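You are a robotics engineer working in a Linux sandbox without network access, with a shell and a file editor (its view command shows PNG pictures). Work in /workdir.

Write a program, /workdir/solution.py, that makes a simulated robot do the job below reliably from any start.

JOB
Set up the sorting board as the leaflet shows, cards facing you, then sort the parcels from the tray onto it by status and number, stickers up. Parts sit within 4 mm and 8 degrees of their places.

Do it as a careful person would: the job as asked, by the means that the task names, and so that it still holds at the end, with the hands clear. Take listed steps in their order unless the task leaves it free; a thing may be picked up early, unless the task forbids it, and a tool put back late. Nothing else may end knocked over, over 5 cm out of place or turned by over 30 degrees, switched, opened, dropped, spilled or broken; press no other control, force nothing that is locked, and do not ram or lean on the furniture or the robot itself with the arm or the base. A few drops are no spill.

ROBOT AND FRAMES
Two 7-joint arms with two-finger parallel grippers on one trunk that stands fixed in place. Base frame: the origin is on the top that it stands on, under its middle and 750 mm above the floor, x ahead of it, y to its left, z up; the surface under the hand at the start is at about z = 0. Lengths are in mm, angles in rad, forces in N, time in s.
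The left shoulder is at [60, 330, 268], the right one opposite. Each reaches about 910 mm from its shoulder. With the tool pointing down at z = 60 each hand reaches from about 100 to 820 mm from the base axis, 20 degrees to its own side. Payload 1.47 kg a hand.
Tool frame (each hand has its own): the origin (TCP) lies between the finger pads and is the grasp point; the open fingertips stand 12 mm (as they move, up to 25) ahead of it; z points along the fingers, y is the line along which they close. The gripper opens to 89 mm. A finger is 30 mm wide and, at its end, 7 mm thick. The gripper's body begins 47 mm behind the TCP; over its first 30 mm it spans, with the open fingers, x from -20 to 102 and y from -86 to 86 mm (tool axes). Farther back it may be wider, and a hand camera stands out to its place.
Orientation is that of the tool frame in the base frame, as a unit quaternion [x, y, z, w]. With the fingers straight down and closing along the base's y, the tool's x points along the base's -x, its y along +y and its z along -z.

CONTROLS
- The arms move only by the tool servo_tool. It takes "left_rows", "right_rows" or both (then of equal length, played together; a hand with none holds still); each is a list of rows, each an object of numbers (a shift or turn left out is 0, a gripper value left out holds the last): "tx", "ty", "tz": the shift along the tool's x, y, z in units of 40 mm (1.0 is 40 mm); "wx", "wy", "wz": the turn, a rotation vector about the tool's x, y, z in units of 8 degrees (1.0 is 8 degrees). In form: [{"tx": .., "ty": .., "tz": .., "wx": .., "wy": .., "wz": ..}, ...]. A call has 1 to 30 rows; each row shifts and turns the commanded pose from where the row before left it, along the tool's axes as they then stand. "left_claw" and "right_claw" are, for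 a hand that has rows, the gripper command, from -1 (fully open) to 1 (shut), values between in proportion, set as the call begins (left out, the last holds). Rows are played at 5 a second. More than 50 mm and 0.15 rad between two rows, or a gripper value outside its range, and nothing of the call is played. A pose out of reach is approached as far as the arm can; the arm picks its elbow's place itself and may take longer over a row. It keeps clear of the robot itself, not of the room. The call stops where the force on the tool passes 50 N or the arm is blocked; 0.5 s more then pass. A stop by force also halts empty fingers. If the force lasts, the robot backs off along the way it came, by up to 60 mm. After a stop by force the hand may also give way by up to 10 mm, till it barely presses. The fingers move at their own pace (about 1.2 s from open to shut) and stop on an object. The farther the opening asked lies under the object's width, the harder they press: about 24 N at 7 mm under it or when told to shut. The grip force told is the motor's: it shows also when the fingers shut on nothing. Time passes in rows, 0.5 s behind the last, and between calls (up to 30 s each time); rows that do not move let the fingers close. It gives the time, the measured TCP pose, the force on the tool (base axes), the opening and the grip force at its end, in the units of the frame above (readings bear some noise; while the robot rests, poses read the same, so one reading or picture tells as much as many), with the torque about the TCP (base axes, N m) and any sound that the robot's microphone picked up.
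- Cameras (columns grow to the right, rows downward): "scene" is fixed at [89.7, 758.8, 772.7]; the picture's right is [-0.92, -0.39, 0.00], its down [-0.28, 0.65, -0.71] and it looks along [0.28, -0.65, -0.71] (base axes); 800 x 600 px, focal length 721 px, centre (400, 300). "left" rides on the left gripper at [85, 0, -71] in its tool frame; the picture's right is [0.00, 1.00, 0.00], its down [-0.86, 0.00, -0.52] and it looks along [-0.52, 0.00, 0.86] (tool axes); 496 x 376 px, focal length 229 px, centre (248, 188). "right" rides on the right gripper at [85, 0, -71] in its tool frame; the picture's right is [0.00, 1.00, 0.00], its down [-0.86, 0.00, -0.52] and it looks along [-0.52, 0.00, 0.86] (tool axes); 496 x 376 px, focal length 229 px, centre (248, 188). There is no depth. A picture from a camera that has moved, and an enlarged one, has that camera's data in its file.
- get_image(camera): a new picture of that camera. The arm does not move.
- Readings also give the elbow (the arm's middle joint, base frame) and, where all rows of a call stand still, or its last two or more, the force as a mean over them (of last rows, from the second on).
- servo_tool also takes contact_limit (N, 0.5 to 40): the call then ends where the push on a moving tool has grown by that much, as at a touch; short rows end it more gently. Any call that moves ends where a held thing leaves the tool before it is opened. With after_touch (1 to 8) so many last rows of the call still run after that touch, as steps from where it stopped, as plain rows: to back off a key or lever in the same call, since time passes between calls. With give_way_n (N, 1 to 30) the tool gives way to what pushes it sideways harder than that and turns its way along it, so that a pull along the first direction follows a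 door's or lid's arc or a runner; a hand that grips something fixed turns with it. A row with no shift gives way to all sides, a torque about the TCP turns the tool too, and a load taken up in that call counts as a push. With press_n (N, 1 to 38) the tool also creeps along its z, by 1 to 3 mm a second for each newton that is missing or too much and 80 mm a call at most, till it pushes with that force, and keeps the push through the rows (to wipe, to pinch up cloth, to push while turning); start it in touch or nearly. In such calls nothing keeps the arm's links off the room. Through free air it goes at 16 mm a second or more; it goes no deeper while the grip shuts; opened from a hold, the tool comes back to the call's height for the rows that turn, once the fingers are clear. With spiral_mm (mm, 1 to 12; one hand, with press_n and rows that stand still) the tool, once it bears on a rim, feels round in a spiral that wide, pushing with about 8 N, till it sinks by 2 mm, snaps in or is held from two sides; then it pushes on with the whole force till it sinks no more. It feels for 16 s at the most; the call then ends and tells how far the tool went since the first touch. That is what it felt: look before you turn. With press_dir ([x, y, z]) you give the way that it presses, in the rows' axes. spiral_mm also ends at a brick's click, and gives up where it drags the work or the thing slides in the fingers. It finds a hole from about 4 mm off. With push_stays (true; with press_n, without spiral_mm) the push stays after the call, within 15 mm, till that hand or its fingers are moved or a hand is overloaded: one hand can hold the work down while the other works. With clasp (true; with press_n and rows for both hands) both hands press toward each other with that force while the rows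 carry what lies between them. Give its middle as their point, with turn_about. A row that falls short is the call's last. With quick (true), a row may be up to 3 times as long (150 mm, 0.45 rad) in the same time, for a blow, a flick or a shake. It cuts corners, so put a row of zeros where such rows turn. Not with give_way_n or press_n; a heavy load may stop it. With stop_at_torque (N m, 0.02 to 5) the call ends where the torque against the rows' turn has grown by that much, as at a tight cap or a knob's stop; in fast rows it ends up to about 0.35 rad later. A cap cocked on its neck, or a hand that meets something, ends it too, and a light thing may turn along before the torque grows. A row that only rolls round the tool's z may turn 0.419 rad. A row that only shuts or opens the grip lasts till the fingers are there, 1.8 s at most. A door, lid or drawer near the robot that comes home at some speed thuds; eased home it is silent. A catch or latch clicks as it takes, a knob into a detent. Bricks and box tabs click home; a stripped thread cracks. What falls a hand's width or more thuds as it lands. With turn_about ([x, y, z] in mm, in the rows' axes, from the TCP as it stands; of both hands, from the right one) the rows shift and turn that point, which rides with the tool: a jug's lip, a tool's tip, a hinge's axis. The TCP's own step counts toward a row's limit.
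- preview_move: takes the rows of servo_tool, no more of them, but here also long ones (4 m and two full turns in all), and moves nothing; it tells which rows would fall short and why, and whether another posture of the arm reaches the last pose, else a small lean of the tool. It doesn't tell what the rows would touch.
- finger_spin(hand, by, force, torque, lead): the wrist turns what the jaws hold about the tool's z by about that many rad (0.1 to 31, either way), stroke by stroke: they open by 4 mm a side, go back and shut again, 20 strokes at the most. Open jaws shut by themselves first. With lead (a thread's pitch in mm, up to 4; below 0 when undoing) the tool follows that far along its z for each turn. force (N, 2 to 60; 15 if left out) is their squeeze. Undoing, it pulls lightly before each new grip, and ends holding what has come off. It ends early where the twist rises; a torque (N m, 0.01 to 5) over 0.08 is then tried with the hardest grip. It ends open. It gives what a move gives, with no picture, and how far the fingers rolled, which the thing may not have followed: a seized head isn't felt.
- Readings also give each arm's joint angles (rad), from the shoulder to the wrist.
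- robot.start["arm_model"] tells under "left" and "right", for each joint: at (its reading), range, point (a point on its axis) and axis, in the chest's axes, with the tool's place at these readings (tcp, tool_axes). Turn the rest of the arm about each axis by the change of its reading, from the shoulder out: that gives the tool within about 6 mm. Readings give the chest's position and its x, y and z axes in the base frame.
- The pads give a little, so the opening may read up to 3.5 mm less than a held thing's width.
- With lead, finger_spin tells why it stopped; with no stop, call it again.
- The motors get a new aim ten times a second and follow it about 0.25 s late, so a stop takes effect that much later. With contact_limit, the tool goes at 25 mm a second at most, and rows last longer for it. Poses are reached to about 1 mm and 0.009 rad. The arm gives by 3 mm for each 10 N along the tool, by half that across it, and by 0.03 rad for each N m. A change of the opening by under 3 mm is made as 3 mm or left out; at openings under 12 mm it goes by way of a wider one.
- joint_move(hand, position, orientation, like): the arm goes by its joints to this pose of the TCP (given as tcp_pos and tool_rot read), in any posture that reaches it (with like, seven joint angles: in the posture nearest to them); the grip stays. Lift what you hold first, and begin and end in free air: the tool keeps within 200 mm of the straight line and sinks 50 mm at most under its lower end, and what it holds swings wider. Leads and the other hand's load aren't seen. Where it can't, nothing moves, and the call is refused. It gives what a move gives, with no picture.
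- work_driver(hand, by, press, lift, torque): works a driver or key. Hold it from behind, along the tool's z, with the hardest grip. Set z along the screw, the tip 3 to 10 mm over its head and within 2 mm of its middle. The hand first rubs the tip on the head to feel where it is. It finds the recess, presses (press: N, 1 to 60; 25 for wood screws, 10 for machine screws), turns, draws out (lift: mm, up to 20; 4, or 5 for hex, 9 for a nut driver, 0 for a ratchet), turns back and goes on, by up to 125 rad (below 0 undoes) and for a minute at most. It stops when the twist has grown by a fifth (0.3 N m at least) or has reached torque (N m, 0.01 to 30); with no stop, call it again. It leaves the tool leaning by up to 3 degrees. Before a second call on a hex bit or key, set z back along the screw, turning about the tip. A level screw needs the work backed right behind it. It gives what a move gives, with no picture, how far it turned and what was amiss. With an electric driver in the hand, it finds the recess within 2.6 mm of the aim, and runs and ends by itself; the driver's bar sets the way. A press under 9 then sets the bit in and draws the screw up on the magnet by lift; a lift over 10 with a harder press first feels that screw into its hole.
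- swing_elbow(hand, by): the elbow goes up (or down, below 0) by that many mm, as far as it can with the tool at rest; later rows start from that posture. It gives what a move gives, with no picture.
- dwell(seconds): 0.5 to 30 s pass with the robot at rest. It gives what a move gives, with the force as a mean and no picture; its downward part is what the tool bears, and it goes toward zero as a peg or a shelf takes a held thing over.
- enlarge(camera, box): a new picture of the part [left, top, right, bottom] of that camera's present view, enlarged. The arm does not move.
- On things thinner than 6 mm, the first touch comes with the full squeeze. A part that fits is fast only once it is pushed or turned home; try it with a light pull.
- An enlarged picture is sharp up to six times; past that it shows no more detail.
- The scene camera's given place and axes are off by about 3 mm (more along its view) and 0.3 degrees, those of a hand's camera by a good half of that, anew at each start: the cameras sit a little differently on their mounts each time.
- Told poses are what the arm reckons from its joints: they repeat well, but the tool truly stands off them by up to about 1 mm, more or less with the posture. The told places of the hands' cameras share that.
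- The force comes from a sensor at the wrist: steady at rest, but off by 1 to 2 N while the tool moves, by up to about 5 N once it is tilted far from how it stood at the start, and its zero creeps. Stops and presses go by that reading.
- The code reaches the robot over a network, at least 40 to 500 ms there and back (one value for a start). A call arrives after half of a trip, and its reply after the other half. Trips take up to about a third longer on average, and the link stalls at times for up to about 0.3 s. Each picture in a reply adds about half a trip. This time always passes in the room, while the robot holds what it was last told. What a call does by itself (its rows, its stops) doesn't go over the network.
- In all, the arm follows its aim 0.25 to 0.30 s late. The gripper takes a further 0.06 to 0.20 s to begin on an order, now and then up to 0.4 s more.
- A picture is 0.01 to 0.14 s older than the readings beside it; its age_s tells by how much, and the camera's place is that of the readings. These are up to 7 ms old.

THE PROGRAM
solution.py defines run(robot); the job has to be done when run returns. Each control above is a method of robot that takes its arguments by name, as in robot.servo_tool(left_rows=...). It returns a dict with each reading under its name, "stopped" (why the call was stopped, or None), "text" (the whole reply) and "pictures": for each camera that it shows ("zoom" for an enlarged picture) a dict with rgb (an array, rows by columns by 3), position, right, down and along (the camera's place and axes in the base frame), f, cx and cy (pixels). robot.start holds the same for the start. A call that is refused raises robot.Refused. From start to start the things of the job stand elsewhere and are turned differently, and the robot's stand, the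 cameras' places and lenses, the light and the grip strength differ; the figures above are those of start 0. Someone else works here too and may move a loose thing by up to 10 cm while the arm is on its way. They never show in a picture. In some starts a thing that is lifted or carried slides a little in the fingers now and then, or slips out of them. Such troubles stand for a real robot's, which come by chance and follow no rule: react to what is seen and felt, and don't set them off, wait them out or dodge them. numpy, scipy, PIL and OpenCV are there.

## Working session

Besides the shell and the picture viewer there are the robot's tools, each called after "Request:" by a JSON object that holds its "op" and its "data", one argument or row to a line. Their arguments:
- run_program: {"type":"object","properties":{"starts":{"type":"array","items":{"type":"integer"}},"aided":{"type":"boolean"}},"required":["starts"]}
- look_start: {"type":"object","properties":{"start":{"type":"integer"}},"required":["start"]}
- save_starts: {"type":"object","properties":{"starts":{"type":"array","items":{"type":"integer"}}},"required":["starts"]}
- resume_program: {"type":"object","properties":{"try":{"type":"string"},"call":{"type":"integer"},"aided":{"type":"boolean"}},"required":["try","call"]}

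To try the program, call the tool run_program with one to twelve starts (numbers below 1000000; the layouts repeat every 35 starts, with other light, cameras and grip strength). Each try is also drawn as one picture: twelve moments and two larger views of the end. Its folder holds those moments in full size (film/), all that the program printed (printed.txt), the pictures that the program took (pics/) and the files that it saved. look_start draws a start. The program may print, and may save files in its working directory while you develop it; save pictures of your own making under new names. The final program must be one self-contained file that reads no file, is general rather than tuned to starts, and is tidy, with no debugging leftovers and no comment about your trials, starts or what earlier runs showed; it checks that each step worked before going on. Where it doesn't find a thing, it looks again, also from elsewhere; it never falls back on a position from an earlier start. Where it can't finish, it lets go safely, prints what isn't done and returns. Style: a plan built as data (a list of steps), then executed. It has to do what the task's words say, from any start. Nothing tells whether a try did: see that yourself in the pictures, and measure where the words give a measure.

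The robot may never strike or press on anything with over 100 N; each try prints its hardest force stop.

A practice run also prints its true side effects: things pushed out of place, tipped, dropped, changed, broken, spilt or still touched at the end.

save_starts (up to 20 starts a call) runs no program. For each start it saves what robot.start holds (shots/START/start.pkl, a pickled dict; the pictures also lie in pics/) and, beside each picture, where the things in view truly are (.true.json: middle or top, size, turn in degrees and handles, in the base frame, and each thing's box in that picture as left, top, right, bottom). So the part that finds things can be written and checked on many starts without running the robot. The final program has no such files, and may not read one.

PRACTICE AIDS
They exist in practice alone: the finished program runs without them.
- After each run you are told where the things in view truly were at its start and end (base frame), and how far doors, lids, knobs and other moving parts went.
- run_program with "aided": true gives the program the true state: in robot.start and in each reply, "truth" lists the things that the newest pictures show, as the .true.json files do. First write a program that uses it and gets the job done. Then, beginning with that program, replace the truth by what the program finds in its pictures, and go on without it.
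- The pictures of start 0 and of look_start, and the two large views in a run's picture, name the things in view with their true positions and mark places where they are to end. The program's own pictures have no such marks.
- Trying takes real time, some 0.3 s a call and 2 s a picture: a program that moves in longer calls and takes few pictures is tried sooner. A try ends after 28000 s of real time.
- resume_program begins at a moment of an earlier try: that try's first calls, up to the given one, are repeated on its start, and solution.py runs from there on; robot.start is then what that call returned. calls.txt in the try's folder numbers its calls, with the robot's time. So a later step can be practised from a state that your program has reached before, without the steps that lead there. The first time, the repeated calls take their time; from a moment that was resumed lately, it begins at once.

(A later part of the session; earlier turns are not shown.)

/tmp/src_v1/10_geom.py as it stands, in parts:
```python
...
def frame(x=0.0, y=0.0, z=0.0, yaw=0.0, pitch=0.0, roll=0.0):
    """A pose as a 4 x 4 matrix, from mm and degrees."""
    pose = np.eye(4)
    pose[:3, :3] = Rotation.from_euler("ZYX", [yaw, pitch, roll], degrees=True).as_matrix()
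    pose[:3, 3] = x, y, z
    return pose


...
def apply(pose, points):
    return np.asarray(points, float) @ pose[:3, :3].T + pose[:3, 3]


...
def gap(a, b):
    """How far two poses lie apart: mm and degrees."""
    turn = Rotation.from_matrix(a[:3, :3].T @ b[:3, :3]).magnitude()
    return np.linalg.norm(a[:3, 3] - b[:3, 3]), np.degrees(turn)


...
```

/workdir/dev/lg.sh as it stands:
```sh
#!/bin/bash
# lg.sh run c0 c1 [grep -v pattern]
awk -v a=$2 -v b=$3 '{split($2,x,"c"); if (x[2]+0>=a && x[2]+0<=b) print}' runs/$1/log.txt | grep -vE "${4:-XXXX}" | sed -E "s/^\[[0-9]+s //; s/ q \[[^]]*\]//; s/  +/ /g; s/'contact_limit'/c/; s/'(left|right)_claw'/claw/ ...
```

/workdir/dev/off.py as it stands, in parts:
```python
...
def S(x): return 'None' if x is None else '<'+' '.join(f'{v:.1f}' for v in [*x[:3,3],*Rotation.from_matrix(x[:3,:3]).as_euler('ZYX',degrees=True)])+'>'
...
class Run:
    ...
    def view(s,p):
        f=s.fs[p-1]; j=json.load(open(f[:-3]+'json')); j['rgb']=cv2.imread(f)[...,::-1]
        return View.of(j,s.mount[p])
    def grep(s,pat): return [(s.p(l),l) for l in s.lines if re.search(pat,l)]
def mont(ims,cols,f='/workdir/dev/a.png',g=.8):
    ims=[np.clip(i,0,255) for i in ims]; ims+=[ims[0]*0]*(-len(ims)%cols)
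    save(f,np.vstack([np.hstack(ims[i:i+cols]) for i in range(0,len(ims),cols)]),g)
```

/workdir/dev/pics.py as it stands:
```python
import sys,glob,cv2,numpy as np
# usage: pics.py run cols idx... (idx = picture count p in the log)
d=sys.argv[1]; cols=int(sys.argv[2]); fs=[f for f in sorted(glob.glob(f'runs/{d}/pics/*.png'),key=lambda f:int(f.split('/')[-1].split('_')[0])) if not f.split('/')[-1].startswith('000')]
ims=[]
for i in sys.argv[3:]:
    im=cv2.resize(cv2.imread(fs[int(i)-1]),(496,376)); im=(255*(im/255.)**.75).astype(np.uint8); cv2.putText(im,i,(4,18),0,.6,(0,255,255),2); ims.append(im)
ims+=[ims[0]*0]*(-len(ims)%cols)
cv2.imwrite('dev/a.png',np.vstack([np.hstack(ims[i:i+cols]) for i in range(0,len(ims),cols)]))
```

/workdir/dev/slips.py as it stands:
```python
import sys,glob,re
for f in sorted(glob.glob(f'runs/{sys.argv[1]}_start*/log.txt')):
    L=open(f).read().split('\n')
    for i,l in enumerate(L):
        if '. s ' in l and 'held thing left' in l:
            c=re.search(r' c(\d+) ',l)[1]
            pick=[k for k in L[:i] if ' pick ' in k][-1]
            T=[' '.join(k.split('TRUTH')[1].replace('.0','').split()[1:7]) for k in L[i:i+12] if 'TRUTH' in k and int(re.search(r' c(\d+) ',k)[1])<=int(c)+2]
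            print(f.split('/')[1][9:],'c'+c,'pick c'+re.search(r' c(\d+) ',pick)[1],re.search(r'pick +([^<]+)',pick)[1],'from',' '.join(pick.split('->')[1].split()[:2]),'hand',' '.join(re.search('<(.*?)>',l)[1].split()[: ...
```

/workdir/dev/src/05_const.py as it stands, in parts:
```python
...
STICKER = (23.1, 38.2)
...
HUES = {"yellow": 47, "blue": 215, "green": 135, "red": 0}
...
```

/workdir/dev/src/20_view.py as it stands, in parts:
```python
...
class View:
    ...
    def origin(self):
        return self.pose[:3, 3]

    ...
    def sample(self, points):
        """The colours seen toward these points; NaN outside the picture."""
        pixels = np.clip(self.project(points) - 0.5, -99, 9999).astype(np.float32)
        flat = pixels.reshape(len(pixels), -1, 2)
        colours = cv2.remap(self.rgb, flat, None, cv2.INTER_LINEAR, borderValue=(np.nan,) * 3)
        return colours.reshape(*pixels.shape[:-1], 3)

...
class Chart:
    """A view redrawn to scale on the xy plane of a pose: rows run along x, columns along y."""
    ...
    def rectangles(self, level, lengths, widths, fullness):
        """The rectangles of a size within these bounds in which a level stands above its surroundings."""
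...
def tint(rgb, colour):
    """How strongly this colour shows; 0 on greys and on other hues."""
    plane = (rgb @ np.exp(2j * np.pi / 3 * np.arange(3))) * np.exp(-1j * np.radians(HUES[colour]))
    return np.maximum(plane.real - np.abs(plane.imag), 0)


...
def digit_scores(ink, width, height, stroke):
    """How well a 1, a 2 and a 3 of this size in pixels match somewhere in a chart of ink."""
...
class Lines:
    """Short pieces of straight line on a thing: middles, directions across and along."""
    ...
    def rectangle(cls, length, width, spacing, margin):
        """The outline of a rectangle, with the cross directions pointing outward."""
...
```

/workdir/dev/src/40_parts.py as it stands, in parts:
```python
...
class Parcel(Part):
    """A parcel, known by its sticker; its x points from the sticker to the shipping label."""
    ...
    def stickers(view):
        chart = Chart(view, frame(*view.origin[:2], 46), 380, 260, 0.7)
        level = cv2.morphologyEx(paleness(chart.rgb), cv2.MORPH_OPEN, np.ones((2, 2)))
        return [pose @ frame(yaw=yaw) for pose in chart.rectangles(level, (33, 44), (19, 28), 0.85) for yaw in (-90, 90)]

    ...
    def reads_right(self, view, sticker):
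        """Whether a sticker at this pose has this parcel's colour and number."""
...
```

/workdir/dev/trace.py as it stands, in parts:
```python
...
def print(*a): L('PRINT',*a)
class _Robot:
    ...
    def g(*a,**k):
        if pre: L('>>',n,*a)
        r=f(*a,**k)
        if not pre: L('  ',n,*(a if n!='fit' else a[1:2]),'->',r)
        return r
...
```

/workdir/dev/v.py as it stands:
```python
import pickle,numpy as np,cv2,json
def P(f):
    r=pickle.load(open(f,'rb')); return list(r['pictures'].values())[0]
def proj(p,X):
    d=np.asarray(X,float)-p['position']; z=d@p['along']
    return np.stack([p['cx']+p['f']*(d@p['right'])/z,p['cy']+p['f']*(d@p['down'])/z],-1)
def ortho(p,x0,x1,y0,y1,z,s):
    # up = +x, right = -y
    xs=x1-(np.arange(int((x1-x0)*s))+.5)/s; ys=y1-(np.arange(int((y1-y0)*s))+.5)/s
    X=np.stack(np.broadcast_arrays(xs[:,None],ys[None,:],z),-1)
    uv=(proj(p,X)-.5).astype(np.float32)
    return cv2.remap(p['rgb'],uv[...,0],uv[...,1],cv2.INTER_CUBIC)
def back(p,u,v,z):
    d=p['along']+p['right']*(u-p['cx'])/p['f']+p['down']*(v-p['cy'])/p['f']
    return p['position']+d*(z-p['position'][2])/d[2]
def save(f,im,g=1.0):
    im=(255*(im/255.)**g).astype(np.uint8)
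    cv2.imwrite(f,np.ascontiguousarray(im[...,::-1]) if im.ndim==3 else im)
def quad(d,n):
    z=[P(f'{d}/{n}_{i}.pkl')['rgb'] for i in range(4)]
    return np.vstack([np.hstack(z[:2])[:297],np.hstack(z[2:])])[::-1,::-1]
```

```bash
cd /workdir && W=200 dev/lg.sh 015_start20 655 765 '   \. [sj] |TRUTH (small|lane|card)' | head -70; grep 'inspect divider 1' runs/015_start20/log.txt | head -2
```

```text
c655 p227] TRUTH short divider 356 10 37 90 0 5 278 45
c655 p227] lower <302.1 10 49.8 179.6 0 0> 23 -> -0.27
c662 p229] bfit <364.9 -189.7 0 -0.5 0 0> -> <364.8 -189 0.9 -0.4 0 0> [13 11 28 4] [24 29 36 23]
c663 p230] fit <353.4 11.1 60.2 -0.4 0 0> -> (<354.9 11 58.9 -0.5 0 0>, ([ 3 3 23 9]))
c663 p230] inspect divider 1 False board <364.8 -189 0.9 -0.4 0 0> sticker 
c663 p230] PRINT divider 1: it doesn't sit in its place
c663 p230] >> check divider 1
c666 p232] bfit <364.8 -189 0 -0.4 0 0> -> <364.6 -188.9 1.4 -0.4 0 0> [13 11 22 4] [24 27 31 23]
c667 p233] fit <353.2 11.2 60.7 -0.4 0 0> -> (<354.9 10.9 59.2 -0.6 0 0>, ([ 3 3 24 12]))
c667 p233] inspect divider 1 False board <364.6 -188.9 1.4 -0.4 0 0> sticker 
c667 p233] >> put divider 1
c670 p235] bfit <364.6 -188.9 0 -0.4 0 0> -> <364.7 -188.9 1.4 -0.4 0 0> [13 10 24 3] [24 27 34 22]
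c671 p236] fit <353.2 11.2 60.7 -0.4 0 0> -> (<354.8 10.9 59 -0.5 0 0>, ([ 3 3 24 11]))
c671 p236] inspect divider 1 False board <364.7 -188.9 1.4 -0.4 0 0> sticker 
c675 p239] fit <354.5 10.9 53 179.4 0 0> -> (<355.4 10.9 59.4 179.5 0 0>, ([ 3 3 13 24]))
c679 p242] fit <353.7 10.2 53 179.5 0 0> -> (<354.9 11.4 58.5 179.5 0 0>, ([ 3 3 11 24]))
c683 p245] fit <354 12.2 53 179.5 0 0> -> (<355.1 10.9 58.9 179.5 0 0>, ([ 3 3 19 24]))
c683 p245] find divider -> <355.1 10.9 58.9 179.5 0 0>
c683 p245] choose_grip divider 1 <355.1 10.9 58.9 179.5 0 0> -> (right, <-53 0 -9 180 0 0>, 0)
c686 p246] fit <355.1 10.9 58.9 179.5 0 0> -> (<355.2 10.6 59.1 179.5 0 0>, ([ 3 3 23 24]))
c690 p246] TRUTH short divider 356 11 37 90 0 5 278 45
c690 p246] pick divider <355.1 10.9 58.9 179.5 0 0> <-53 0 -9 180 0 0> -> <355.2 10.6 59.1 179.5 0 0>
c691 p246] TRUTH short divider 356 11 128 90 0 5 278 45
c692 p246] TRUTH short divider 353 11 128 -90 0 5 278 45
c693 p247] bfit <364.7 -188.9 0 -0.4 0 0> -> <364.7 -189.1 0 -0.4 0 0.3> [ 1 10 12 5] [ 3 17 18 25]
c695 p248] fit <353.4 10.9 150.1 -0.4 0 0> -> (<351.8 11.5 150.1 -0.2 0 0>, ([ 0 3 9 10]))
c695 p248] in_hand divider <-53.1 -0.3 9.5 179.8 -0.4 -0.1> -> <-51.6 -0.9 9.5 180 0 0>
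c696 p248] TRUTH short divider 355 11 98 -90 0 5 278 45
c697 p248] TRUTH short divider 355 10 60 -90 1 5 278 45
c698 p248] TRUTH short divider 355 10 37 -91 0 5 278 45
c698 p248] lower <301.8 10.4 49.7 179.6 0 0> 23 -> 0.57
c705 p250] bfit <364.7 -189.1 0 -0.4 0 0> -> <364.7 -188.8 1.5 -0.4 0 0> [13 12 27 4] [23 28 37 24]
c706 p251] fit <353.3 11.3 60.8 -0.4 0 0> -> (<353.4 10.9 59.4 -0.5 0 0>, ([ 3 3 24 10]))
c706 p251] inspect divider 1 False board <364.7 -188.8 1.5 -0.4 0 0> sticker 
c706 p251] PRINT divider 1: it doesn't sit in its place
c706 p251] >> check divider 1
c709 p253] bfit <364.7 -188.8 0 -0.4 0 0> -> <364.6 -188.9 1.5 -0.4 0 0> [13 11 21 3] [24 26 32 22]
c710 p254] fit <353.2 11.2 60.8 -0.4 0 0> -> (<353.5 10.9 59.3 -0.5 0 0>, ([ 3 3 24 7]))
c710 p254] inspect divider 1 False board <364.6 -188.9 1.5 -0.4 0 0> sticker 
c710 p254] >> put divider 1
c713 p256] bfit <364.6 -188.9 0 -0.4 0 0> -> <364.6 -188.9 1.4 -0.4 0 0> [13 12 22 2] [24 29 32 22]
c714 p257] fit <353.2 11.2 60.7 -0.4 0 0> -> (<353.4 10.9 59.3 -0.5 0 0>, ([ 3 3 23 12]))
c714 p257] inspect divider 1 False board <364.6 -188.9 1.4 -0.4 0 0> sticker 
c718 p260] fit <352.3 11.2 53 179.5 0 0> -> (<353.4 11.1 59.4 179.5 0 0>, ([ 3 3 9 24]))
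c722 p263] fit <352.5 9.9 53 179.6 0 0> -> (<353.5 11.2 58.7 179.5 0 0>, ([ 3 3 14 24]))
c726 p266] fit <352.5 12.2 53 179.5 0 0> -> (<353.8 10.9 58.9 179.5 0 0>, ([ 3 3 20 24]))
c726 p266] find divider -> <353.8 10.9 58.9 179.5 0 0>
c726 p266] choose_grip divider 1 <353.8 10.9 58.9 179.5 0 0> -> (right, <53 0 -9 0 0 0>, 0)
c729 p267] fit <353.8 10.9 58.9 179.5 0 0> -> (<353.5 10.3 59 179.5 0 0>, ([ 3 0 24 24]))
c733 p267] pick divider <353.8 10.9 58.9 179.5 0 0> <53 0 -9 0 0 0> -> <353.5 10.3 59 179.5 0 0>
c734 p267] TRUTH short divider 355 10 128 -91 0 5 278 45
c735 p267] TRUTH short divider 352 12 127 90 0 5 278 45
c736 p268] TRUTH short divider 352 11 127 90 0 5 278 45
c736 p268] bfit <364.6 -188.9 0 -0.4 0 0> -> <364.2 -189.1 0 -0.3 0 0.5> [ 4 0 11 1] [10 10 17 20]
c737 p268] TRUTH short divider 352 12 127 89 0 5 278 45
c738 p269] fit <353 11.8 150.1 -0.5 -0.1 -0.3> -> (<351.1 12.8 150 -0.7 -0.1 -0.3>, ([ 3 0 12 14]))
c738 p269] in_hand divider <-53.2 -0.2 9.1 0.1 0.5 0> -> <-55.1 0.8 9.1 -0.1 0 0>
c739 p269] TRUTH short divider 353 10 99 89 0 5 278 45
c740 p269] TRUTH short divider 352 10 59 90 0 5 278 45
c741 p269] TRUTH short divider 353 11 53 90 0 5 278 45
c741 p269] lower <407.8 9.9 50.2 -0.3 0 0> 23 -> 16.49
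c742 p269] TRUTH short divider 353 11 128 90 1 5 278 45
c743 p269] TRUTH short divider 353 10 128 90 1 5 278 45
c744 p270] bfit <364.2 -189.1 0 -0.3 0 0> -> <364 -189.1 -0.4 -0.4 0 0.3> [ 1 1 10 1] [ 7 10 15 20]
c745 p270] TRUTH short divider 353 10 128 90 0 5 278 45
c746 p271] fit <353 10.8 150.2 -0.5 0.1 -0.1> -> (<353.2 10.7 150.2 -0.4 0.1 -0.1>, ([ 3 0 10 14]))
c746 p271] in_hand divider <-55.1 0.8 9.1 -0.1 0 0> -> <-54.9 0.6 9.1 0.1 0 0>
c747 p271] TRUTH short divider 351 11 98 90 0 5 278 45
c748 p271] TRUTH short divider 351 9 59 90 1 5 278 45
c749 p271] TRUTH short divider 351 10 41 90 2 5 278 45
[165s c90 p33]    inspect divider 1 True <0.4 -0.3 0.1 -0.0 -0.0 -0.0> board <364.5 -188.7 -0.1 -0.4 0.0 0.0> sticker 
[1097s c628 p215]    inspect divider 1 False  board <364.9 -188.8 1.3 -0.4 0.0 0.0> sticker 
```

```bash
cd /workdir && for s in 7:332 12:406 15:200 15:303 19:312 22:274; do r=${s%:*}; c=${s#*:}; echo == $r; W=200 dev/lg.sh 015_start$r $((c-9)) $((c+0)) '   \. [sj] |TRUTH (small|short)' | tail -7; done
```

```text
== 7
c324 p109] >> put yellow card
c328 p112] fit <570.4 -408.3 78 95.2 0 0> -> (<569.3 -410.7 79.2 95.5 0 0>, ([ 3 3 0 23]))
c328 p112] find yellow card -> <569.3 -410.7 79.2 95.5 0 0>
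c328 p112] choose_grip yellow card <569.3 -410.7 79.2 95.5 0 0> -> (right, <0 0 -7 0 0 0>, 0)
c331 p113] fit <569.3 -410.7 79.2 95.5 0 0> -> (<569.3 -410.7 79.2 95.5 0 0>, ([0 0 0 0]))
c332 p113] PRINT yellow card: the yellow card isn't where it was
c332 p113] >> put yellow card
== 12
c398 p136] >> put red card
c402 p139] fit <570 -181.5 78 95.9 0 0> -> (<568.5 -181.9 79.4 95.8 0 0>, ([ 2 2 0 21]))
c402 p139] find red card -> <568.5 -181.9 79.4 -84.2 0 0>
c402 p139] choose_grip red card <568.5 -181.9 79.4 -84.2 0 0> -> (right, <0 0 -7 0 0 0>, 0)
c405 p140] fit <568.5 -181.9 79.4 -84.2 0 0> -> (<568.5 -181.9 79.4 -84.2 0 0>, ([0 0 0 0]))
c406 p140] PRINT red card: the red card isn't where it was
c406 p140] >> put red card
== 15
c192 p63] >> put yellow card
c196 p66] fit <563 -305.6 78 93.8 0 0> -> (<561.9 -306.5 78.9 93.9 0 0>, ([ 3 3 0 23]))
c196 p66] find yellow card -> <561.9 -306.5 78.9 93.9 0 0>
c196 p66] choose_grip yellow card <561.9 -306.5 78.9 93.9 0 0> -> (right, <0 0 -7 0 0 0>, 0)
c199 p67] fit <561.9 -306.5 78.9 93.9 0 0> -> (<561.9 -306.5 78.9 93.9 0 0>, ([0 0 0 0]))
c200 p67] PRINT yellow card: the yellow card isn't where it was
c200 p67] >> put yellow card
== 15
c295 p104] >> put red card
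c299 p107] fit <563.3 -305.8 78 94.1 0 0> -> (<561.8 -306.5 79.2 94 0 0>, ([ 2 2 0 22]))
c299 p107] find red card -> <561.8 -306.5 79.2 -86 0 0>
c299 p107] choose_grip red card <561.8 -306.5 79.2 -86 0 0> -> (right, <0 0 -7 0 0 0>, 0)
c302 p108] fit <561.8 -306.5 79.2 -86 0 0> -> (<561.8 -306.5 79.2 -86 0 0>, ([0 0 0 0]))
c303 p108] PRINT red card: the red card isn't where it was
c303 p108] >> put red card
== 19
c304 p102] >> put red card
c308 p105] fit <558.7 -288.7 78 96 0 0> -> (<557.7 -289.5 79.5 96.4 0 0>, ([ 2 2 0 23]))
c308 p105] find red card -> <557.7 -289.5 79.5 -83.6 0 0>
c308 p105] choose_grip red card <557.7 -289.5 79.5 -83.6 0 0> -> (right, <0 0 -7 0 0 0>, 0)
c311 p106] fit <557.7 -289.5 79.5 -83.6 0 0> -> (<560.9 -288.5 79.7 -73.9 0 0>, ([0 1 2 0]))
c312 p106] PRINT red card: the red card isn't where it was
c312 p106] >> put red card
== 22
c265 p88] >> put red card
c269 p91] fit <528.8 -169.7 78 94.9 0 0> -> (<528.6 -163 78.1 92.8 0 0>, ([ 2 2 0 21]))
c269 p91] find red card -> <528.6 -163 78.1 -87.2 0 0>
c269 p91] choose_grip red card <528.6 -163 78.1 -87.2 0 0> -> (right, <0 0 -7 0 0 0>, 0)
c272 p92] fit <528.6 -163 78.1 -87.2 0 0> -> (<528.6 -163 78.1 -87.2 0 0>, ([0 0 0 0]))
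c274 p92] PRINT red card: the red card isn't where it was
c274 p92] >> put red card
```

```bash
cd /workdir && W=220 dev/lg.sh 015_start15 192 210 'TRUTH (small|short)'; python3 dev/pics.py 015_start15 3 64 66 67 107 108 109
```

```text
c192 p63] fit <356.9 -293 59.1 0.1 0 0> -> (<356.8 -293.3 58.5 0.3 0 0>, ([ 3 3 24 24]))
c192 p63] inspect divider 5 True <-0.2 -0.3 -0.7 0.2 0 0> board <369.4 -93 -0.2 0.1 0 0> sticker 
c192 p63] >> put yellow card
c193 p63] . j r 0 <351.3 -433.4 380.8 -0.3 -23.9 0.2> F [-0.1 -0.6 -0.4] w 88.40
c196 p66] fit <563 -305.6 78 93.8 0 0> -> (<561.9 -306.5 78.9 93.9 0 0>, ([ 3 3 0 23]))
c196 p66] find yellow card -> <561.9 -306.5 78.9 93.9 0 0>
c196 p66] choose_grip yellow card <561.9 -306.5 78.9 93.9 0 0> -> (right, <0 0 -7 0 0 0>, 0)
c197 p66] . s r 17 <561.7 -305.8 134.6 94 0 0> F [ 0.1 -0.3 0.1] w 88.40
c198 p66] . s r 2 <561.7 -306.3 132.5 94 0 0> F [ 0.1 -0.4 0.1] w 88.40
c199 p67] fit <561.9 -306.5 78.9 93.9 0 0> -> (<561.9 -306.5 78.9 93.9 0 0>, ([0 0 0 0]))
c200 p67] . s r 1 {claw: -1} <561.8 -306.5 132.5 94 0 0> F [ 0.2 -0.3 0.1] w 88.40
c200 p67] PRINT yellow card: the yellow card isn't where it was
c200 p67] >> put yellow card
c201 p67] . s r 2 <560.9 -306.5 219.4 94 0 -0.2> F [ 0. -0.5 -0.3] w 88.40
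c202 p67] . j r 0 <335.4 57.1 300.6 0.2 -24 -0.1> F [ 0.1 -0.6 -0.6] w 88.40
c204 p69] bfit <369.4 -93 0 0.1 0 0> -> <369.9 -92.4 0.3 0.1 0 0> [38 31 36 36] [41 35 69 69]
c205 p70] fit <514.5 57.9 84.6 90.1 0 0> -> (<514.5 57.9 84.6 90.1 0 0>, ([0 0 0 0]))
c205 p70] inspect yellow card False board <369.9 -92.4 0.3 0.1 0 0> sticker 
c206 p70] . j r 0 <511.7 -305.3 380.2 -0.1 -23.8 -0.1> F [-0.2 -0.3 -0.7] w 88.40
c209 p73] fit <617.6 -284 78 93.3 0 0> -> (<611.7 -287.4 125.8 93.9 0 0>, ([ 3 3 0 24]))
c210 p74] fit <507.2 -471.7 78 -88.3 0 0> -> (<512.2 -461 109.6 -88.6 0 0>, ([ 3 3 0 22]))
```

View /workdir/dev/a.png

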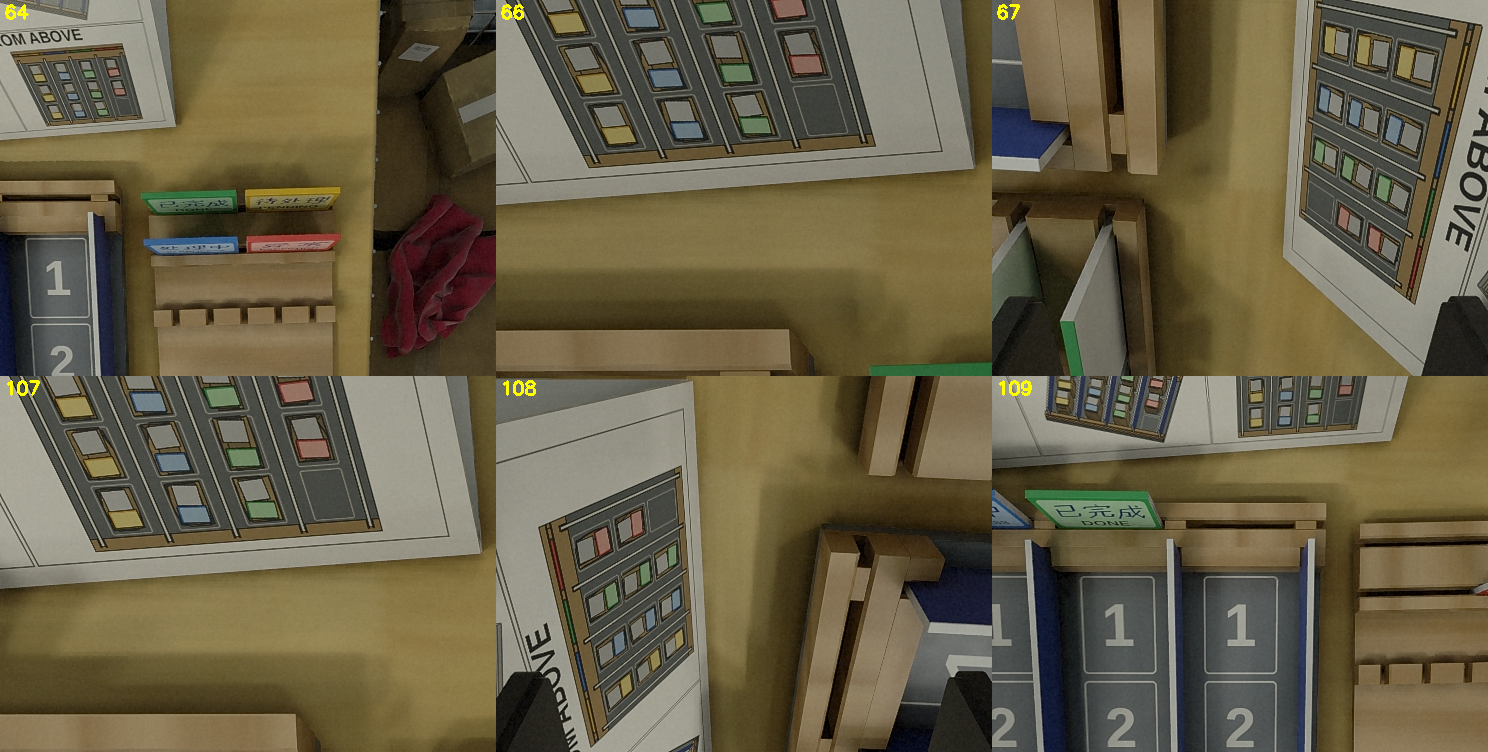

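```bash
cd /workdir && W=200 dev/lg.sh 015_start15 385 575 '   \. [sj] |TRUTH (short|lane)' | head -60; python3 dev/pics.py 015_start20 3 228 229 230
```

```text
c389 p137] bfit <367.9 -94.9 0 0 0 0> -> <367.8 -94.4 0 -0.3 -0.4 0> [25 19 20 9] [28 22 46 33]
c390 p138] bfit <337.5 54 51.4 1.6 0 0> -> <337.4 54.1 49.7 1.9 0 0> [10 10 5 5] [10 10 5 5]
c390 p138] inspect yellow parcel 2 True <-0.1 -0.7 -1.6 0.4 0 0> board <367.8 -94.4 0 -0.3 0 0> sticker <-19.3 -0.8 0 1.9 0 0>
c390 p138] >> put yellow parcel 3
c442 p172] PRINT yellow parcel 3: no yellow parcel 3 is to be seen
c442 p172] >> put yellow parcel 3
c495 p206] PRINT yellow parcel 3: no yellow parcel 3 is to be seen
c495 p206] >> put yellow parcel 3
c548 p240] PRINT yellow parcel 3: no yellow parcel 3 is to be seen
c548 p240] >> put yellow parcel 3
c553 p243] bfit <230.8 190.5 46 0 0 0> -> <232.2 191.5 49.8 -0.3 -0.2 -0.1> [10 10 5 5] [10 10 5 5]
c553 p243] find yellow parcel 3 -> <249.7 191.4 49.9 -0.3 -0.2 -0.1>
c553 p243] choose_grip yellow parcel 3 <249.7 191.4 49.9 -0.3 -0.2 -0.1> -> (left, <0 0 -8 0 0 0>, 0)
c556 p244] bfit <230.4 192.1 49.8 -0.3 -0.2 -0.1> -> <232.3 192.2 52.3 -0.1 0.1 -0.1> [10 10 5 5] [10 10 5 5]
c556 p244] fit <281.8 192.1 52.2 -0.1 0.1 -0.1> -> (<277.9 192.1 52.2 -0.1 0.1 -0.1>, ([15 0 0 0]))
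c560 p244] TRUTH small parcel 249 192 28 -90 0 49 67 48
c560 p244] pick yellow parcel 3 <249.7 191.4 49.9 -0.3 -0.2 -0.1> <0 0 -8 0 0 0> -> <248.1 192.2 52.2 -0.1 0 0>
c561 p244] TRUTH small parcel 249 192 130 -90 0 49 67 48
c562 p244] TRUTH small parcel 219 56 130 -90 0 49 67 48
c563 p245] bfit <367.8 -94.4 0 -0.3 0 0> -> <368.2 -94.8 0 0 0 0> [10 16 12 12] [10 22 26 25]
c564 p245] TRUTH small parcel 273 55 130 -90 0 49 67 48
c565 p246] bfit <256.3 54.2 154.3 1.8 -0.1 0.1> -> <256.1 54.1 154.1 1.4 -0.1 0.2> [10 10 5 5] [10 10 5 5]
c565 p246] in_hand yellow parcel 3 <0.6 0.4 8.2 -0.3 -0.1 0.5> -> <0.8 0 7.9 0 -0.1 0>
c566 p246] TRUTH small parcel 273 56 101 -90 0 49 67 48
c567 p246] TRUTH small parcel 273 55 48 -90 0 49 67 48
c568 p246] TRUTH small parcel 274 55 38 -90 1 49 67 48
c568 p246] lower <271.4 55.3 55.6 0 0.1 0> 9 -> -1.20
c569 p246] TRUTH small parcel 274 55 38 -90 0 49 67 48
c575 p248] bfit <368.2 -94.8 0 0 0 0> -> <368 -94.8 0.4 0 0 0> [22 21 34 21] [24 30 70 60]
```

View /workdir/dev/a.png

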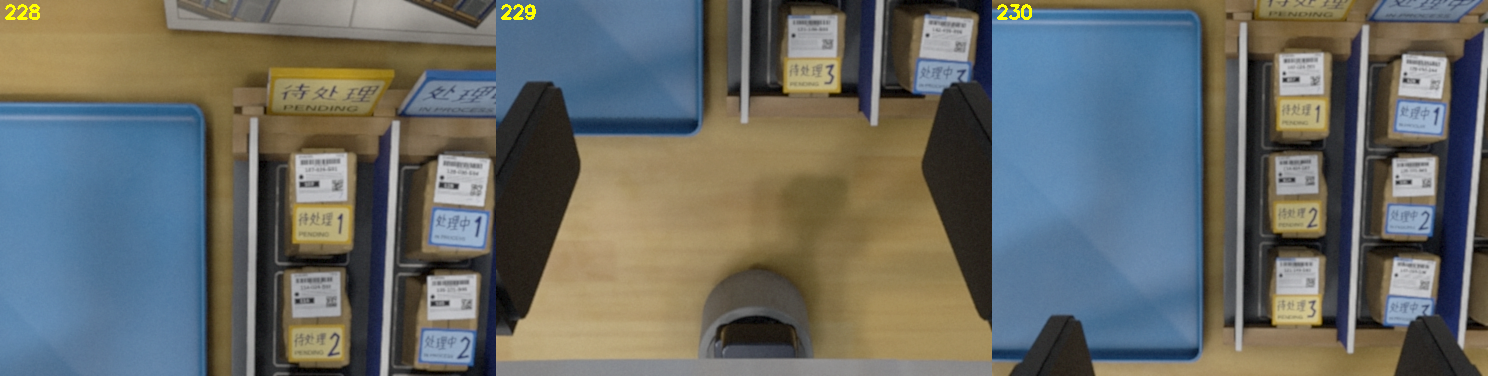

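```bash
cd /workdir && cat > dev/t3.py <<'E'
from off import *
R=Run('015_start15')
def pano(R,p):
    u,l=R.view(p),R.view(p+1); return replace(u,rgb=np.vstack([u.rgb,l.rgb]))
ims=[]
P=Parcel('yellow',3)
for p in (139,141,143,145,173,241):
    v=pano(R,p); st=[s for s in Parcel.stickers(v) if np.hypot(s[0,3]-232,s[1,3]-192)<20]
    print(p,v.origin,[S(s) for s in st])
    for s in st:
        rim = Lines.rectangle(STICKER[0] + 2, STICKER[1] + 2, 2, 2)
        border = np.median(np.nan_to_num(v.sample(apply(s, rim.points))), axis=0)
        ink = -Chart(v, s @ frame(-0.5, -13), 11.7, 8.4, 0.3).rgb[..., :2].mean(-1)
        print('  ',border,[round(float(tint(border,c)),1) for c in HUES],digit_scores(ink,24,50,7))
    ims.append(Chart(v,frame(240,192,46),50,50,.3).rgb[::-1,::-1])
mont(ims,3)
E
python3 dev/t3.py
```

```text
139 [399.48 305.6  478.73] []
141 [409.08 239.5  478.93] []
143 [408.88 399.49 479.13] []
145 [559.08 239.7  479.43] []
173 [399.18 305.1  479.13] []
241 [399.18 303.9  479.62] ['<231.3 190.5 46.0 0.0 0.0 0.0>', '<231.3 190.5 46.0 180.0 0.0 0.0>']
   [116.82  98.57  47.83] [59.9, 0.0, 0.0, 0.0] [0.76 0.54 0.95]
   [116.82  98.57  47.83] [59.9, 0.0, 0.0, 0.0] [0.33 0.4  0.36]
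```

View /workdir/dev/a.png

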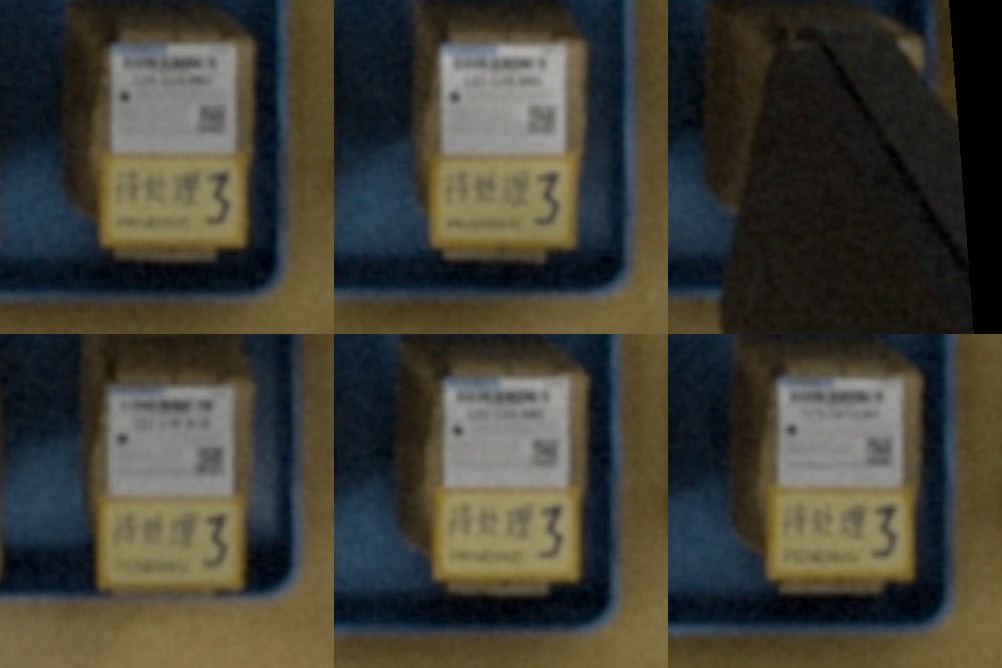

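```bash
cd /workdir && cat >> dev/off.py <<'E'
def pano(R,p):
    u,l=R.view(p),R.view(p+1); return replace(u,rgb=np.vstack([u.rgb,l.rgb]))
def runs(*pre): return [d.split('/')[-1] for p in pre for d in sorted(glob.glob(f'/workdir/runs/{p}_start*'))]
def pmap(f,xs):
    import multiprocessing as mp
    with mp.Pool(min(len(xs),os.cpu_count())) as P: return P.map(f,xs,1)
E
nproc; cat > dev/t3.py <<'E'
from off import *
def go(d):
    R=Run(d); g=R.grep('>> put yellow parcel 1')
    if not g: return d
    v=pano(R,g[0][0]+1); out=d+' '
    chart = Chart(v, frame(*v.origin[:2], 46), 380, 260, 0.7)
    for c,n in zip(HUES,(3,3,3,2)):
        t0=time.time()
        st=[p@frame(yaw=y) for p in chart.rectangles(tint(chart.rgb,c).astype(np.float32),(38,48),(23,32),.85) for y in (-90,90)]
        for k in range(n):
            P=Parcel(c,k+1)
            a=[s for s in P.stickers(v) if P.reads_right(v,s)]; b=[s for s in st if P.reads_right(v,s)]
            out+=f'{len(a)}{len(b)}'+('!' if a and b and gap(a[0],b[0])[0]>3 else '')+' '
        out+='| '
    return out
for l in pmap(go,runs('013','015')): print(l)
E
time python3 dev/t3.py
```

```text
2
013_start1
013_start11
013_start14
013_start2
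013_start27
013_start28
013_start29
013_start4
013_start5
013_start6
013_start7
013_start9
015_start12
015_start13
015_start14
015_start15
015_start17
015_start18
015_start19
015_start20
015_start21
015_start22
015_start24
015_start7
real	0m1.548s
user	0m1.420s
sys	0m0.138s
```

```bash
cd /workdir && sed -i "s/>> put yellow parcel 1/>> put +yellow parcel 1/" dev/t3.py && time python3 dev/t3.py
```

```text
013_start1 11 11 11 | 11 11 11 | 11 11 11 | 11 11 | 
013_start11 11 11 11 | 11 11 10 | 11 11 11 | 11 11 | 
013_start14 11 11 11 | 11 11 11 | 11 11 11 | 11 11 | 
013_start2
013_start27
013_start28 11 11 11 | 11 11 10 | 11 11 10 | 11 11 | 
013_start29 11 11 01 | 11 11 10 | 11 11 11 | 11 11 | 
013_start4 11 11 11 | 11 11 11 | 11 11 11 | 11 11 | 
013_start5 11 11 11 | 11 11 10 | 11 11 11 | 11 11 | 
013_start6 11 11 11 | 11 11 11 | 11 11 11 | 11 11 | 
013_start7
013_start9 11 11 11 | 11 11 10 | 11 11 10 | 11 11 | 
015_start12 11 11 11 | 11 11 11 | 11 11 11 | 11 11 | 
015_start13 11 11 11! | 11 11 10 | 11 11 11 | 11 11 | 
015_start14
015_start15 11 11 01 | 11 11 10 | 11 00 00 | 11 11 | 
015_start17 11 11 11 | 11 11 10 | 10 01 10 | 11 11 | 
015_start18 11 11 11 | 11 11 11 | 11 11 11 | 11 11 | 
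015_start19 11 11 11 | 11 11 10 | 11 11 11 | 11 11 | 
015_start20 11 11 11 | 11 11 11 | 11 01 11 | 11 11 | 
015_start21 11 11 11 | 11 11 11 | 11 11 11 | 11 11 | 
015_start22 11 11 11 | 11 11 10 | 11 11 10 | 11 11 | 
015_start24
015_start7 11 11 11 | 11 11 11 | 11 11 11 | 11 11 | 
real	0m44.606s
user	1m17.951s
sys	0m2.010s
```

```bash
cd /workdir && python3 dev/slips.py 013; W=200 dev/lg.sh 015_start14 128 146 'TRUTH (small|lane)' | head -40; python3 dev/pics.py 015_start14 3 48 49 50 52 53 54
```

```text
1 c178 pick c177 divider  from <350.9 -404.9 hand 409.6 -404.3 140.6 0.5 row 5  ['card 555 -292 43 -90 0', 'card 555 -380 43 -90 0', 'divider 353 -405 31 -90 0']
11 c142 pick c140 divider  from <325.2 -335.2 hand 376.4 -321.0 140.7 6.8 row 1  []
14 c120 pick c118 divider  from <279.8 -522.7 hand 350.9 -233.2 142.1 -26.2 row 20 thud ['divider 293 -230 37 42 0']
14 c194 pick c193 divider  from <279.1 -589.8 hand 221.4 -588.6 141.1 179.3 row 5  ['divider 275 -591 31 -91 0']
14 c295 pick c294 green card  from <486.0 -481.7 hand 486.8 -483.1 168.9 -90.6 row 5  []
29 c258 pick c257 green card  from <501.7 -293.0 hand 501.1 -292.9 167.4 88.5 row 5  ['card 503 -288 43 -91 1', 'card 502 -288 43 -91 0']
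4 c183 pick c181 divider  from <327.2 -365.2 hand 394.4 -235.5 141.5 0.5 row 5 thud ['divider 331 -312 45 -90 0']
7 c64 pick c62 divider  from <263.9 -473.3 hand 373.4 -52.5 139.0 0.5 row 15  ['divider 305 -107 24 1 90']
7 c142 pick c140 divider  from <267.8 -539.5 hand 344.0 -383.1 141.4 2.3 row 6 thud ['divider 276 -465 45 -87 1', 'divider 276 -464 45 -87 0']
c128 p48] . s r 9 {c: 6} <227.5 -523.4 45.1 179 0 0> F [-0.4 0.6 -0.3] w 24.30
c129 p48] . s r 1 {claw: 1} <227.4 -523.3 45 179 0 -0.1> F [-0.5 0.5 -0.2] w 4.80
c129 p48] TRUTH short divider 281 -523 31 -91 0 5 278 45
c129 p48] pick divider <280.8 -523.8 52.8 179.1 0 0> <53 0 -9 0 0 0> -> <280.3 -523.6 53.7 179.2 0 0>
c130 p48] . s r 5 <227.9 -523.3 142.4 179 0 0> F [-0.4 0.1 -0.4] w 4.80
c130 p48] TRUTH short divider 281 -524 128 -91 0 5 278 45
c131 p48] . s r 24 <302.9 -340.2 141.2 -83.8 0.1 -0.1> F [-0.7 0.4 -0.2] w 0.00 stopped in row 13 (right hand): the held thing left the tool; the commanded pose is now the measured one
c131 p48] TRUTH short divider 299 -329 37 -15 0 5 278 45
c132 p48] . s r 1 {claw: 0.6} <302.7 -340.3 141.1 -83.8 0.2 -0.1> F [-0.4 0.3 -0.5] w 18.00
c133 p48] . s r 1 {claw: -1} <302.7 -340.3 141 -83.8 0.2 -0.1> F [-0.5 0.2 -0.4] w 88.80
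c133 p48] PRINT divider 3: stopped in row 13 (right hand): the held thing left the tool; the commanded pose is now the measured one
c133 p48] >> put divider 3
c134 p48] . s r 2 <303 -340.1 220.2 -83.8 0.2 0.1> F [-0.6 0.6 -0.1] w 88.80
c135 p48] . j r 0 <263.3 -185 300.9 0.2 -23.8 -0.1> F [-0.3 -0.3 -0.1] w 88.80
c137 p50] bfit <325.2 -185.6 0 -1.3 0 0> -> <325.2 -185.8 0 -1.3 0 0> [60 47 69 70] [61 49 81 82]
c138 p51] fit <312.4 -185.5 59.3 -1.3 0 0> -> (<318.7 -197.7 59.9 -6.1 0 0>, ([3 3 2 0]))
c138 p51] inspect divider 3 False board <325.2 -185.8 0 -1.3 0 0> sticker 
c139 p51] . j r 0 <351.4 -287.9 380.8 -0.1 -24 0.1> F [-0.7 0.3 -0.4] w 88.80
c142 p53] . j r 0 <361.3 -239.7 380.6 -0.2 -24 0.1> F [-0.4 -0.1 0. ] w 88.80
c145 p55] . j r 0 <361.2 -400.2 380.8 0.1 -24 0.2> F [-0.5 0.3 -0.1] w 88.80
```

View /workdir/dev/a.png

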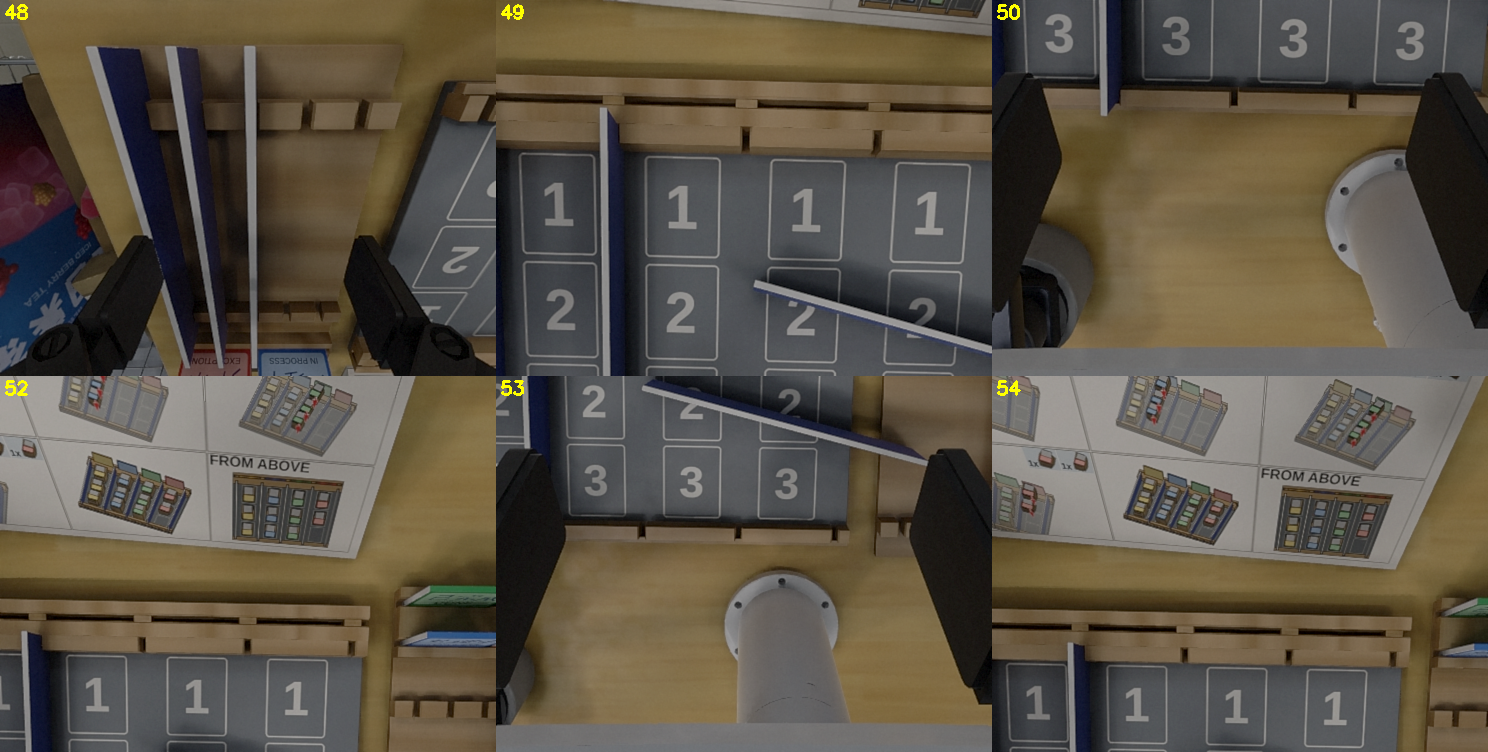

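```bash
cd /workdir && grep -n "symmetries" runs/013_start1/solution.py runs/014_start29/solution.py; grep -h "choose_grip.*divider" runs/015_start*/log.txt | sed -E 's/.*divider . <[^ ]+ [^ ]+ [^ ]+ ([^ ]+) .*->/\1/' | awk '{printf "%d %s %s\n", ($1>90||$1<-90)?180:0, $2,$3}' | sort | uniq -c; for s in 7:150 12:111 12:144 12:204 19:103; do r=${s%:*}; c=${s#*:}; echo == $r; W=150 dev/lg.sh 015_start$r $((c-14)) $((c+0)) 'TRUTH (small|lane|sort)|claw|bfit|\. j' | tail -14; done
```

```text
runs/013_start1/solution.py:406:    symmetries = (0,)
runs/013_start1/solution.py:859:        for arm, yaw, lean, turn in product(self.arms, (0, 180), part.leans, part.symmetries):
runs/014_start29/solution.py:417:    symmetries = (0,)
runs/014_start29/solution.py:876:        for arm, yaw, lean, turn in product(self.arms, (0, 180), part.leans, part.symmetries):
     54 0 (right, <53.0
     11 180 (right, <-53.0
     12 180 (right, <53.0
== 7
c139 p49] in_hand divider <-53.2 0.1 8.3 -0.1 -0.4 0.1> -> NONE
c140 p49] . s r 2 <375.4 -88.8 112.9 -0.2 0.6 -0.5> F [-0.2 -0.5 -0.3] w 4.40
c140 p49] TRUTH short divider 322 -88 99 -90 1 5 278 45
c141 p49] . s r 9 {c: 6} <377.3 -89.2 73.3 -0.2 0.3 -0.1> F [-0.3 -0.6 -0.3] w 4.40
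c141 p49] TRUTH short divider 324 -88 60 -90 0 5 278 45
c142 p49] . s r 21 {c: 4} <377.2 -89.1 54.2 0.3 1 0> F [-0.3 -1. 2. ] w 4.40 stopped in row 15 TOUCH
c142 p49] TRUTH short divider 324 -89 44 -90 3 5 278 45
c142 p49] lower <376.3 -88.6 50.9 0 0.4 -0.1> 23 -> 3.31
c144 p49] . s r 5 <377.1 -88.8 134.8 0.3 0.2 -0.1> F [-0.1 -0.7 -0.3] w 22.00
c146 p49] . s r 2 <376.7 -89.4 219.7 0.3 0.1 -0.1> F [-0.1 -0.7 -0.5] w 88.90
c150 p52] fit <323.1 -86.8 59.2 -0.2 0 0> -> (<322.1 -88.3 65.3 0.4 0 0>, ([ 3 3 24 24]))
c150 p52] inspect divider 2 False board <335.5 -186.8 -0.1 -0.2 0 0> sticker 
c150 p52] PRINT divider 2: it doesn't sit in its place
c150 p52] >> put divider 2
== 12
c100 p33] in_hand divider <-50.5 -0.9 9.9 1.1 0 0> -> NONE
c101 p33] . s r 2 <414.2 199.7 111.6 -2.6 0.1 0.3> F [ 0. 0. -0.2] w 4.50
c101 p33] TRUTH short divider 361 202 100 -93 0 5 278 45
c102 p33] . s r 9 {c: 6} <414.5 200.9 72.4 -2.1 -0.5 0.1> F [-0.1 -0.2 -0.3] w 4.50
c103 p33] . s r 22 {c: 4} <413.8 200.8 51.1 -1.7 0.8 -0.1> F [0.7 0.3 1.7] w 4.50 stopped in row 19 TOUCH
c103 p33] TRUTH short divider 361 202 41 -92 1 5 278 45
c103 p33] lower <414 200.2 49.2 -2.1 0 0> 23 -> 1.87
c104 p33] TRUTH short divider 361 202 41 -91 2 5 278 45
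c105 p33] . s r 5 <413.7 201 136 -1.7 0.3 -0.2> F [ 0.1 -0.4 -0.2] w 22.70
c107 p33] . s r 2 <413.4 200.2 219.7 -1.7 0.5 -0.4> F [-0.2 -0.2 -0.7] w 89.00
c111 p36] fit <362 200.8 59.2 -1.1 0 0> -> (<359.3 201.1 62.8 -1.5 0 0>, ([ 3 3 24 24]))
c111 p36] inspect divider 1 False board <371 0.6 -0.1 -1.1 0 0> sticker 
c111 p36] PRINT divider 1: it doesn't sit in its place
c111 p36] >> put divider 1
== 12
c134 p45] . s r 2 <415.9 199.7 111.5 -1.3 0.1 0.3> F [ 0. -0.1 -0.3] w 4.50
c134 p45] TRUTH short divider 361 201 98 89 2 5 278 45
c135 p45] . s r 9 {c: 6} <415.8 199.3 73.7 -0.7 0.1 0.5> F [-0.1 -0.3 -0.4] w 4.50
c135 p45] TRUTH short divider 361 200 60 89 2 5 278 45
c136 p45] . s r 22 {c: 4} <415.4 199.4 63.8 -0.8 0.7 0.1> F [-0.4 -0.3 0.4] w 4.50 stopped in row 9 TOUCH
c136 p45] TRUTH short divider 361 200 52 89 0 5 278 45
c136 p45] lower <415.8 199.5 49.9 -1.1 0.1 0.3> 23 -> 13.85
c137 p45] TRUTH short divider 362 203 44 90 7 5 278 45
c138 p45] . s r 4 <415.6 199 135.2 -0.8 0.2 -0.1> F [ 0. -0.3 -0.2] w 22.70
c140 p45] . s r 2 <415.4 197.9 219.4 -0.8 0.1 0> F [ 0.2 -0.2 -1.1] w 88.30
c144 p48] fit <361.7 201 59.2 -1.1 0 0> -> (<363.6 204.1 73.9 -0.7 0 0>, ([ 2 3 23 23]))
c144 p48] inspect divider 1 False board <370.6 0.8 -0.1 -1.1 0 0> sticker 
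c144 p48] PRINT divider 1: it doesn't sit in its place
c144 p48] >> put divider 1
== 12
c193 p66] in_hand divider <-53.1 -0.2 9.1 -0.2 -0.2 0.1> -> <-50.2 -0.2 9.1 0 0 0>
c194 p66] . s r 2 <410.1 100.8 111.7 -0.9 0.1 -0.1> F [-0.1 0.1 0. ] w 4.80
c194 p66] TRUTH short divider 357 102 98 -91 0 5 278 45
c195 p66] . s r 9 {c: 6} <410.3 101.3 73.1 -1.3 0.1 -0.1> F [-0.3 -0.2 -0.1] w 4.80
c195 p66] TRUTH short divider 357 103 60 -91 0 5 278 45
c196 p66] . s r 21 {c: 4} <410.4 101.7 52.2 -1.1 0.5 0.1> F [-0.3 -0.2 1.3] w 4.80 stopped in row 17 TOUCH
c196 p66] TRUTH short divider 358 103 41 -91 2 5 278 45
c196 p66] lower <410.3 100.7 50.4 -1 0 0> 23 -> 1.84
c198 p66] . s r 5 <410.8 101.2 135.5 -1.1 -0.2 0.3> F [-0.2 0. -0.3] w 22.70
c200 p66] . s r 2 <410 101.8 219.8 -1 -0.3 0.2> F [-0.4 -0.1 -0.5] w 89.00
c204 p69] fit <359.7 101.1 59.2 -1.1 0 0> -> (<356.2 102 61.9 -1.1 0 0>, ([ 3 3 24 24]))
c204 p69] inspect divider 2 False board <370.6 0.9 -0.1 -1.1 0 0> sticker 
c204 p69] PRINT divider 2: it doesn't sit in its place
c204 p69] >> put divider 2
== 19
c92 p31] in_hand divider <-53.5 -0.2 9.1 0.1 0.1 -0.2> -> <-48.3 -1.2 9.1 0.1 0 0>
c93 p31] . s r 2 <358.4 7.3 112.2 -2.8 -0.3 0.2> F [ 0.2 0. -0.2] w 4.90
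c93 p31] TRUTH short divider 306 10 99 -93 0 5 278 45
c94 p31] . s r 9 {c: 6} <360.1 7.1 73 -3 0 0.1> F [ 0.1 0. -0.2] w 4.90
c94 p31] TRUTH short divider 307 10 60 -93 0 5 278 45
c95 p31] . s r 22 {c: 4} <360.4 7.5 51.7 -2.9 0.7 0> F [0.4 0. 1.4] w 4.90 stopped in row 18 TOUCH
c95 p31] TRUTH short divider 308 10 41 -93 2 5 278 45
c95 p31] lower <359.7 7.4 50 -2.9 0 0> 23 -> 1.71
c97 p31] . s r 5 <359.2 7.5 135.2 -3 -0.1 -0.3> F [ 0. 0.1 -0.4] w 22.80
c99 p31] . s r 2 <359.6 7.4 220.2 -2.9 -0.2 -0.2> F [ 0. 0.2 -0.1] w 88.90
c103 p34] fit <311.2 8.4 59.3 -2.9 0 0> -> (<305.9 9.2 62.7 -2.9 0 0>, ([ 3 3 24 24]))
c103 p34] inspect divider 2 False board <319 -92.1 0 -2.9 0 0> sticker 
c103 p34] PRINT divider 2: it doesn't sit in its place
c103 p34] >> put divider 2
```

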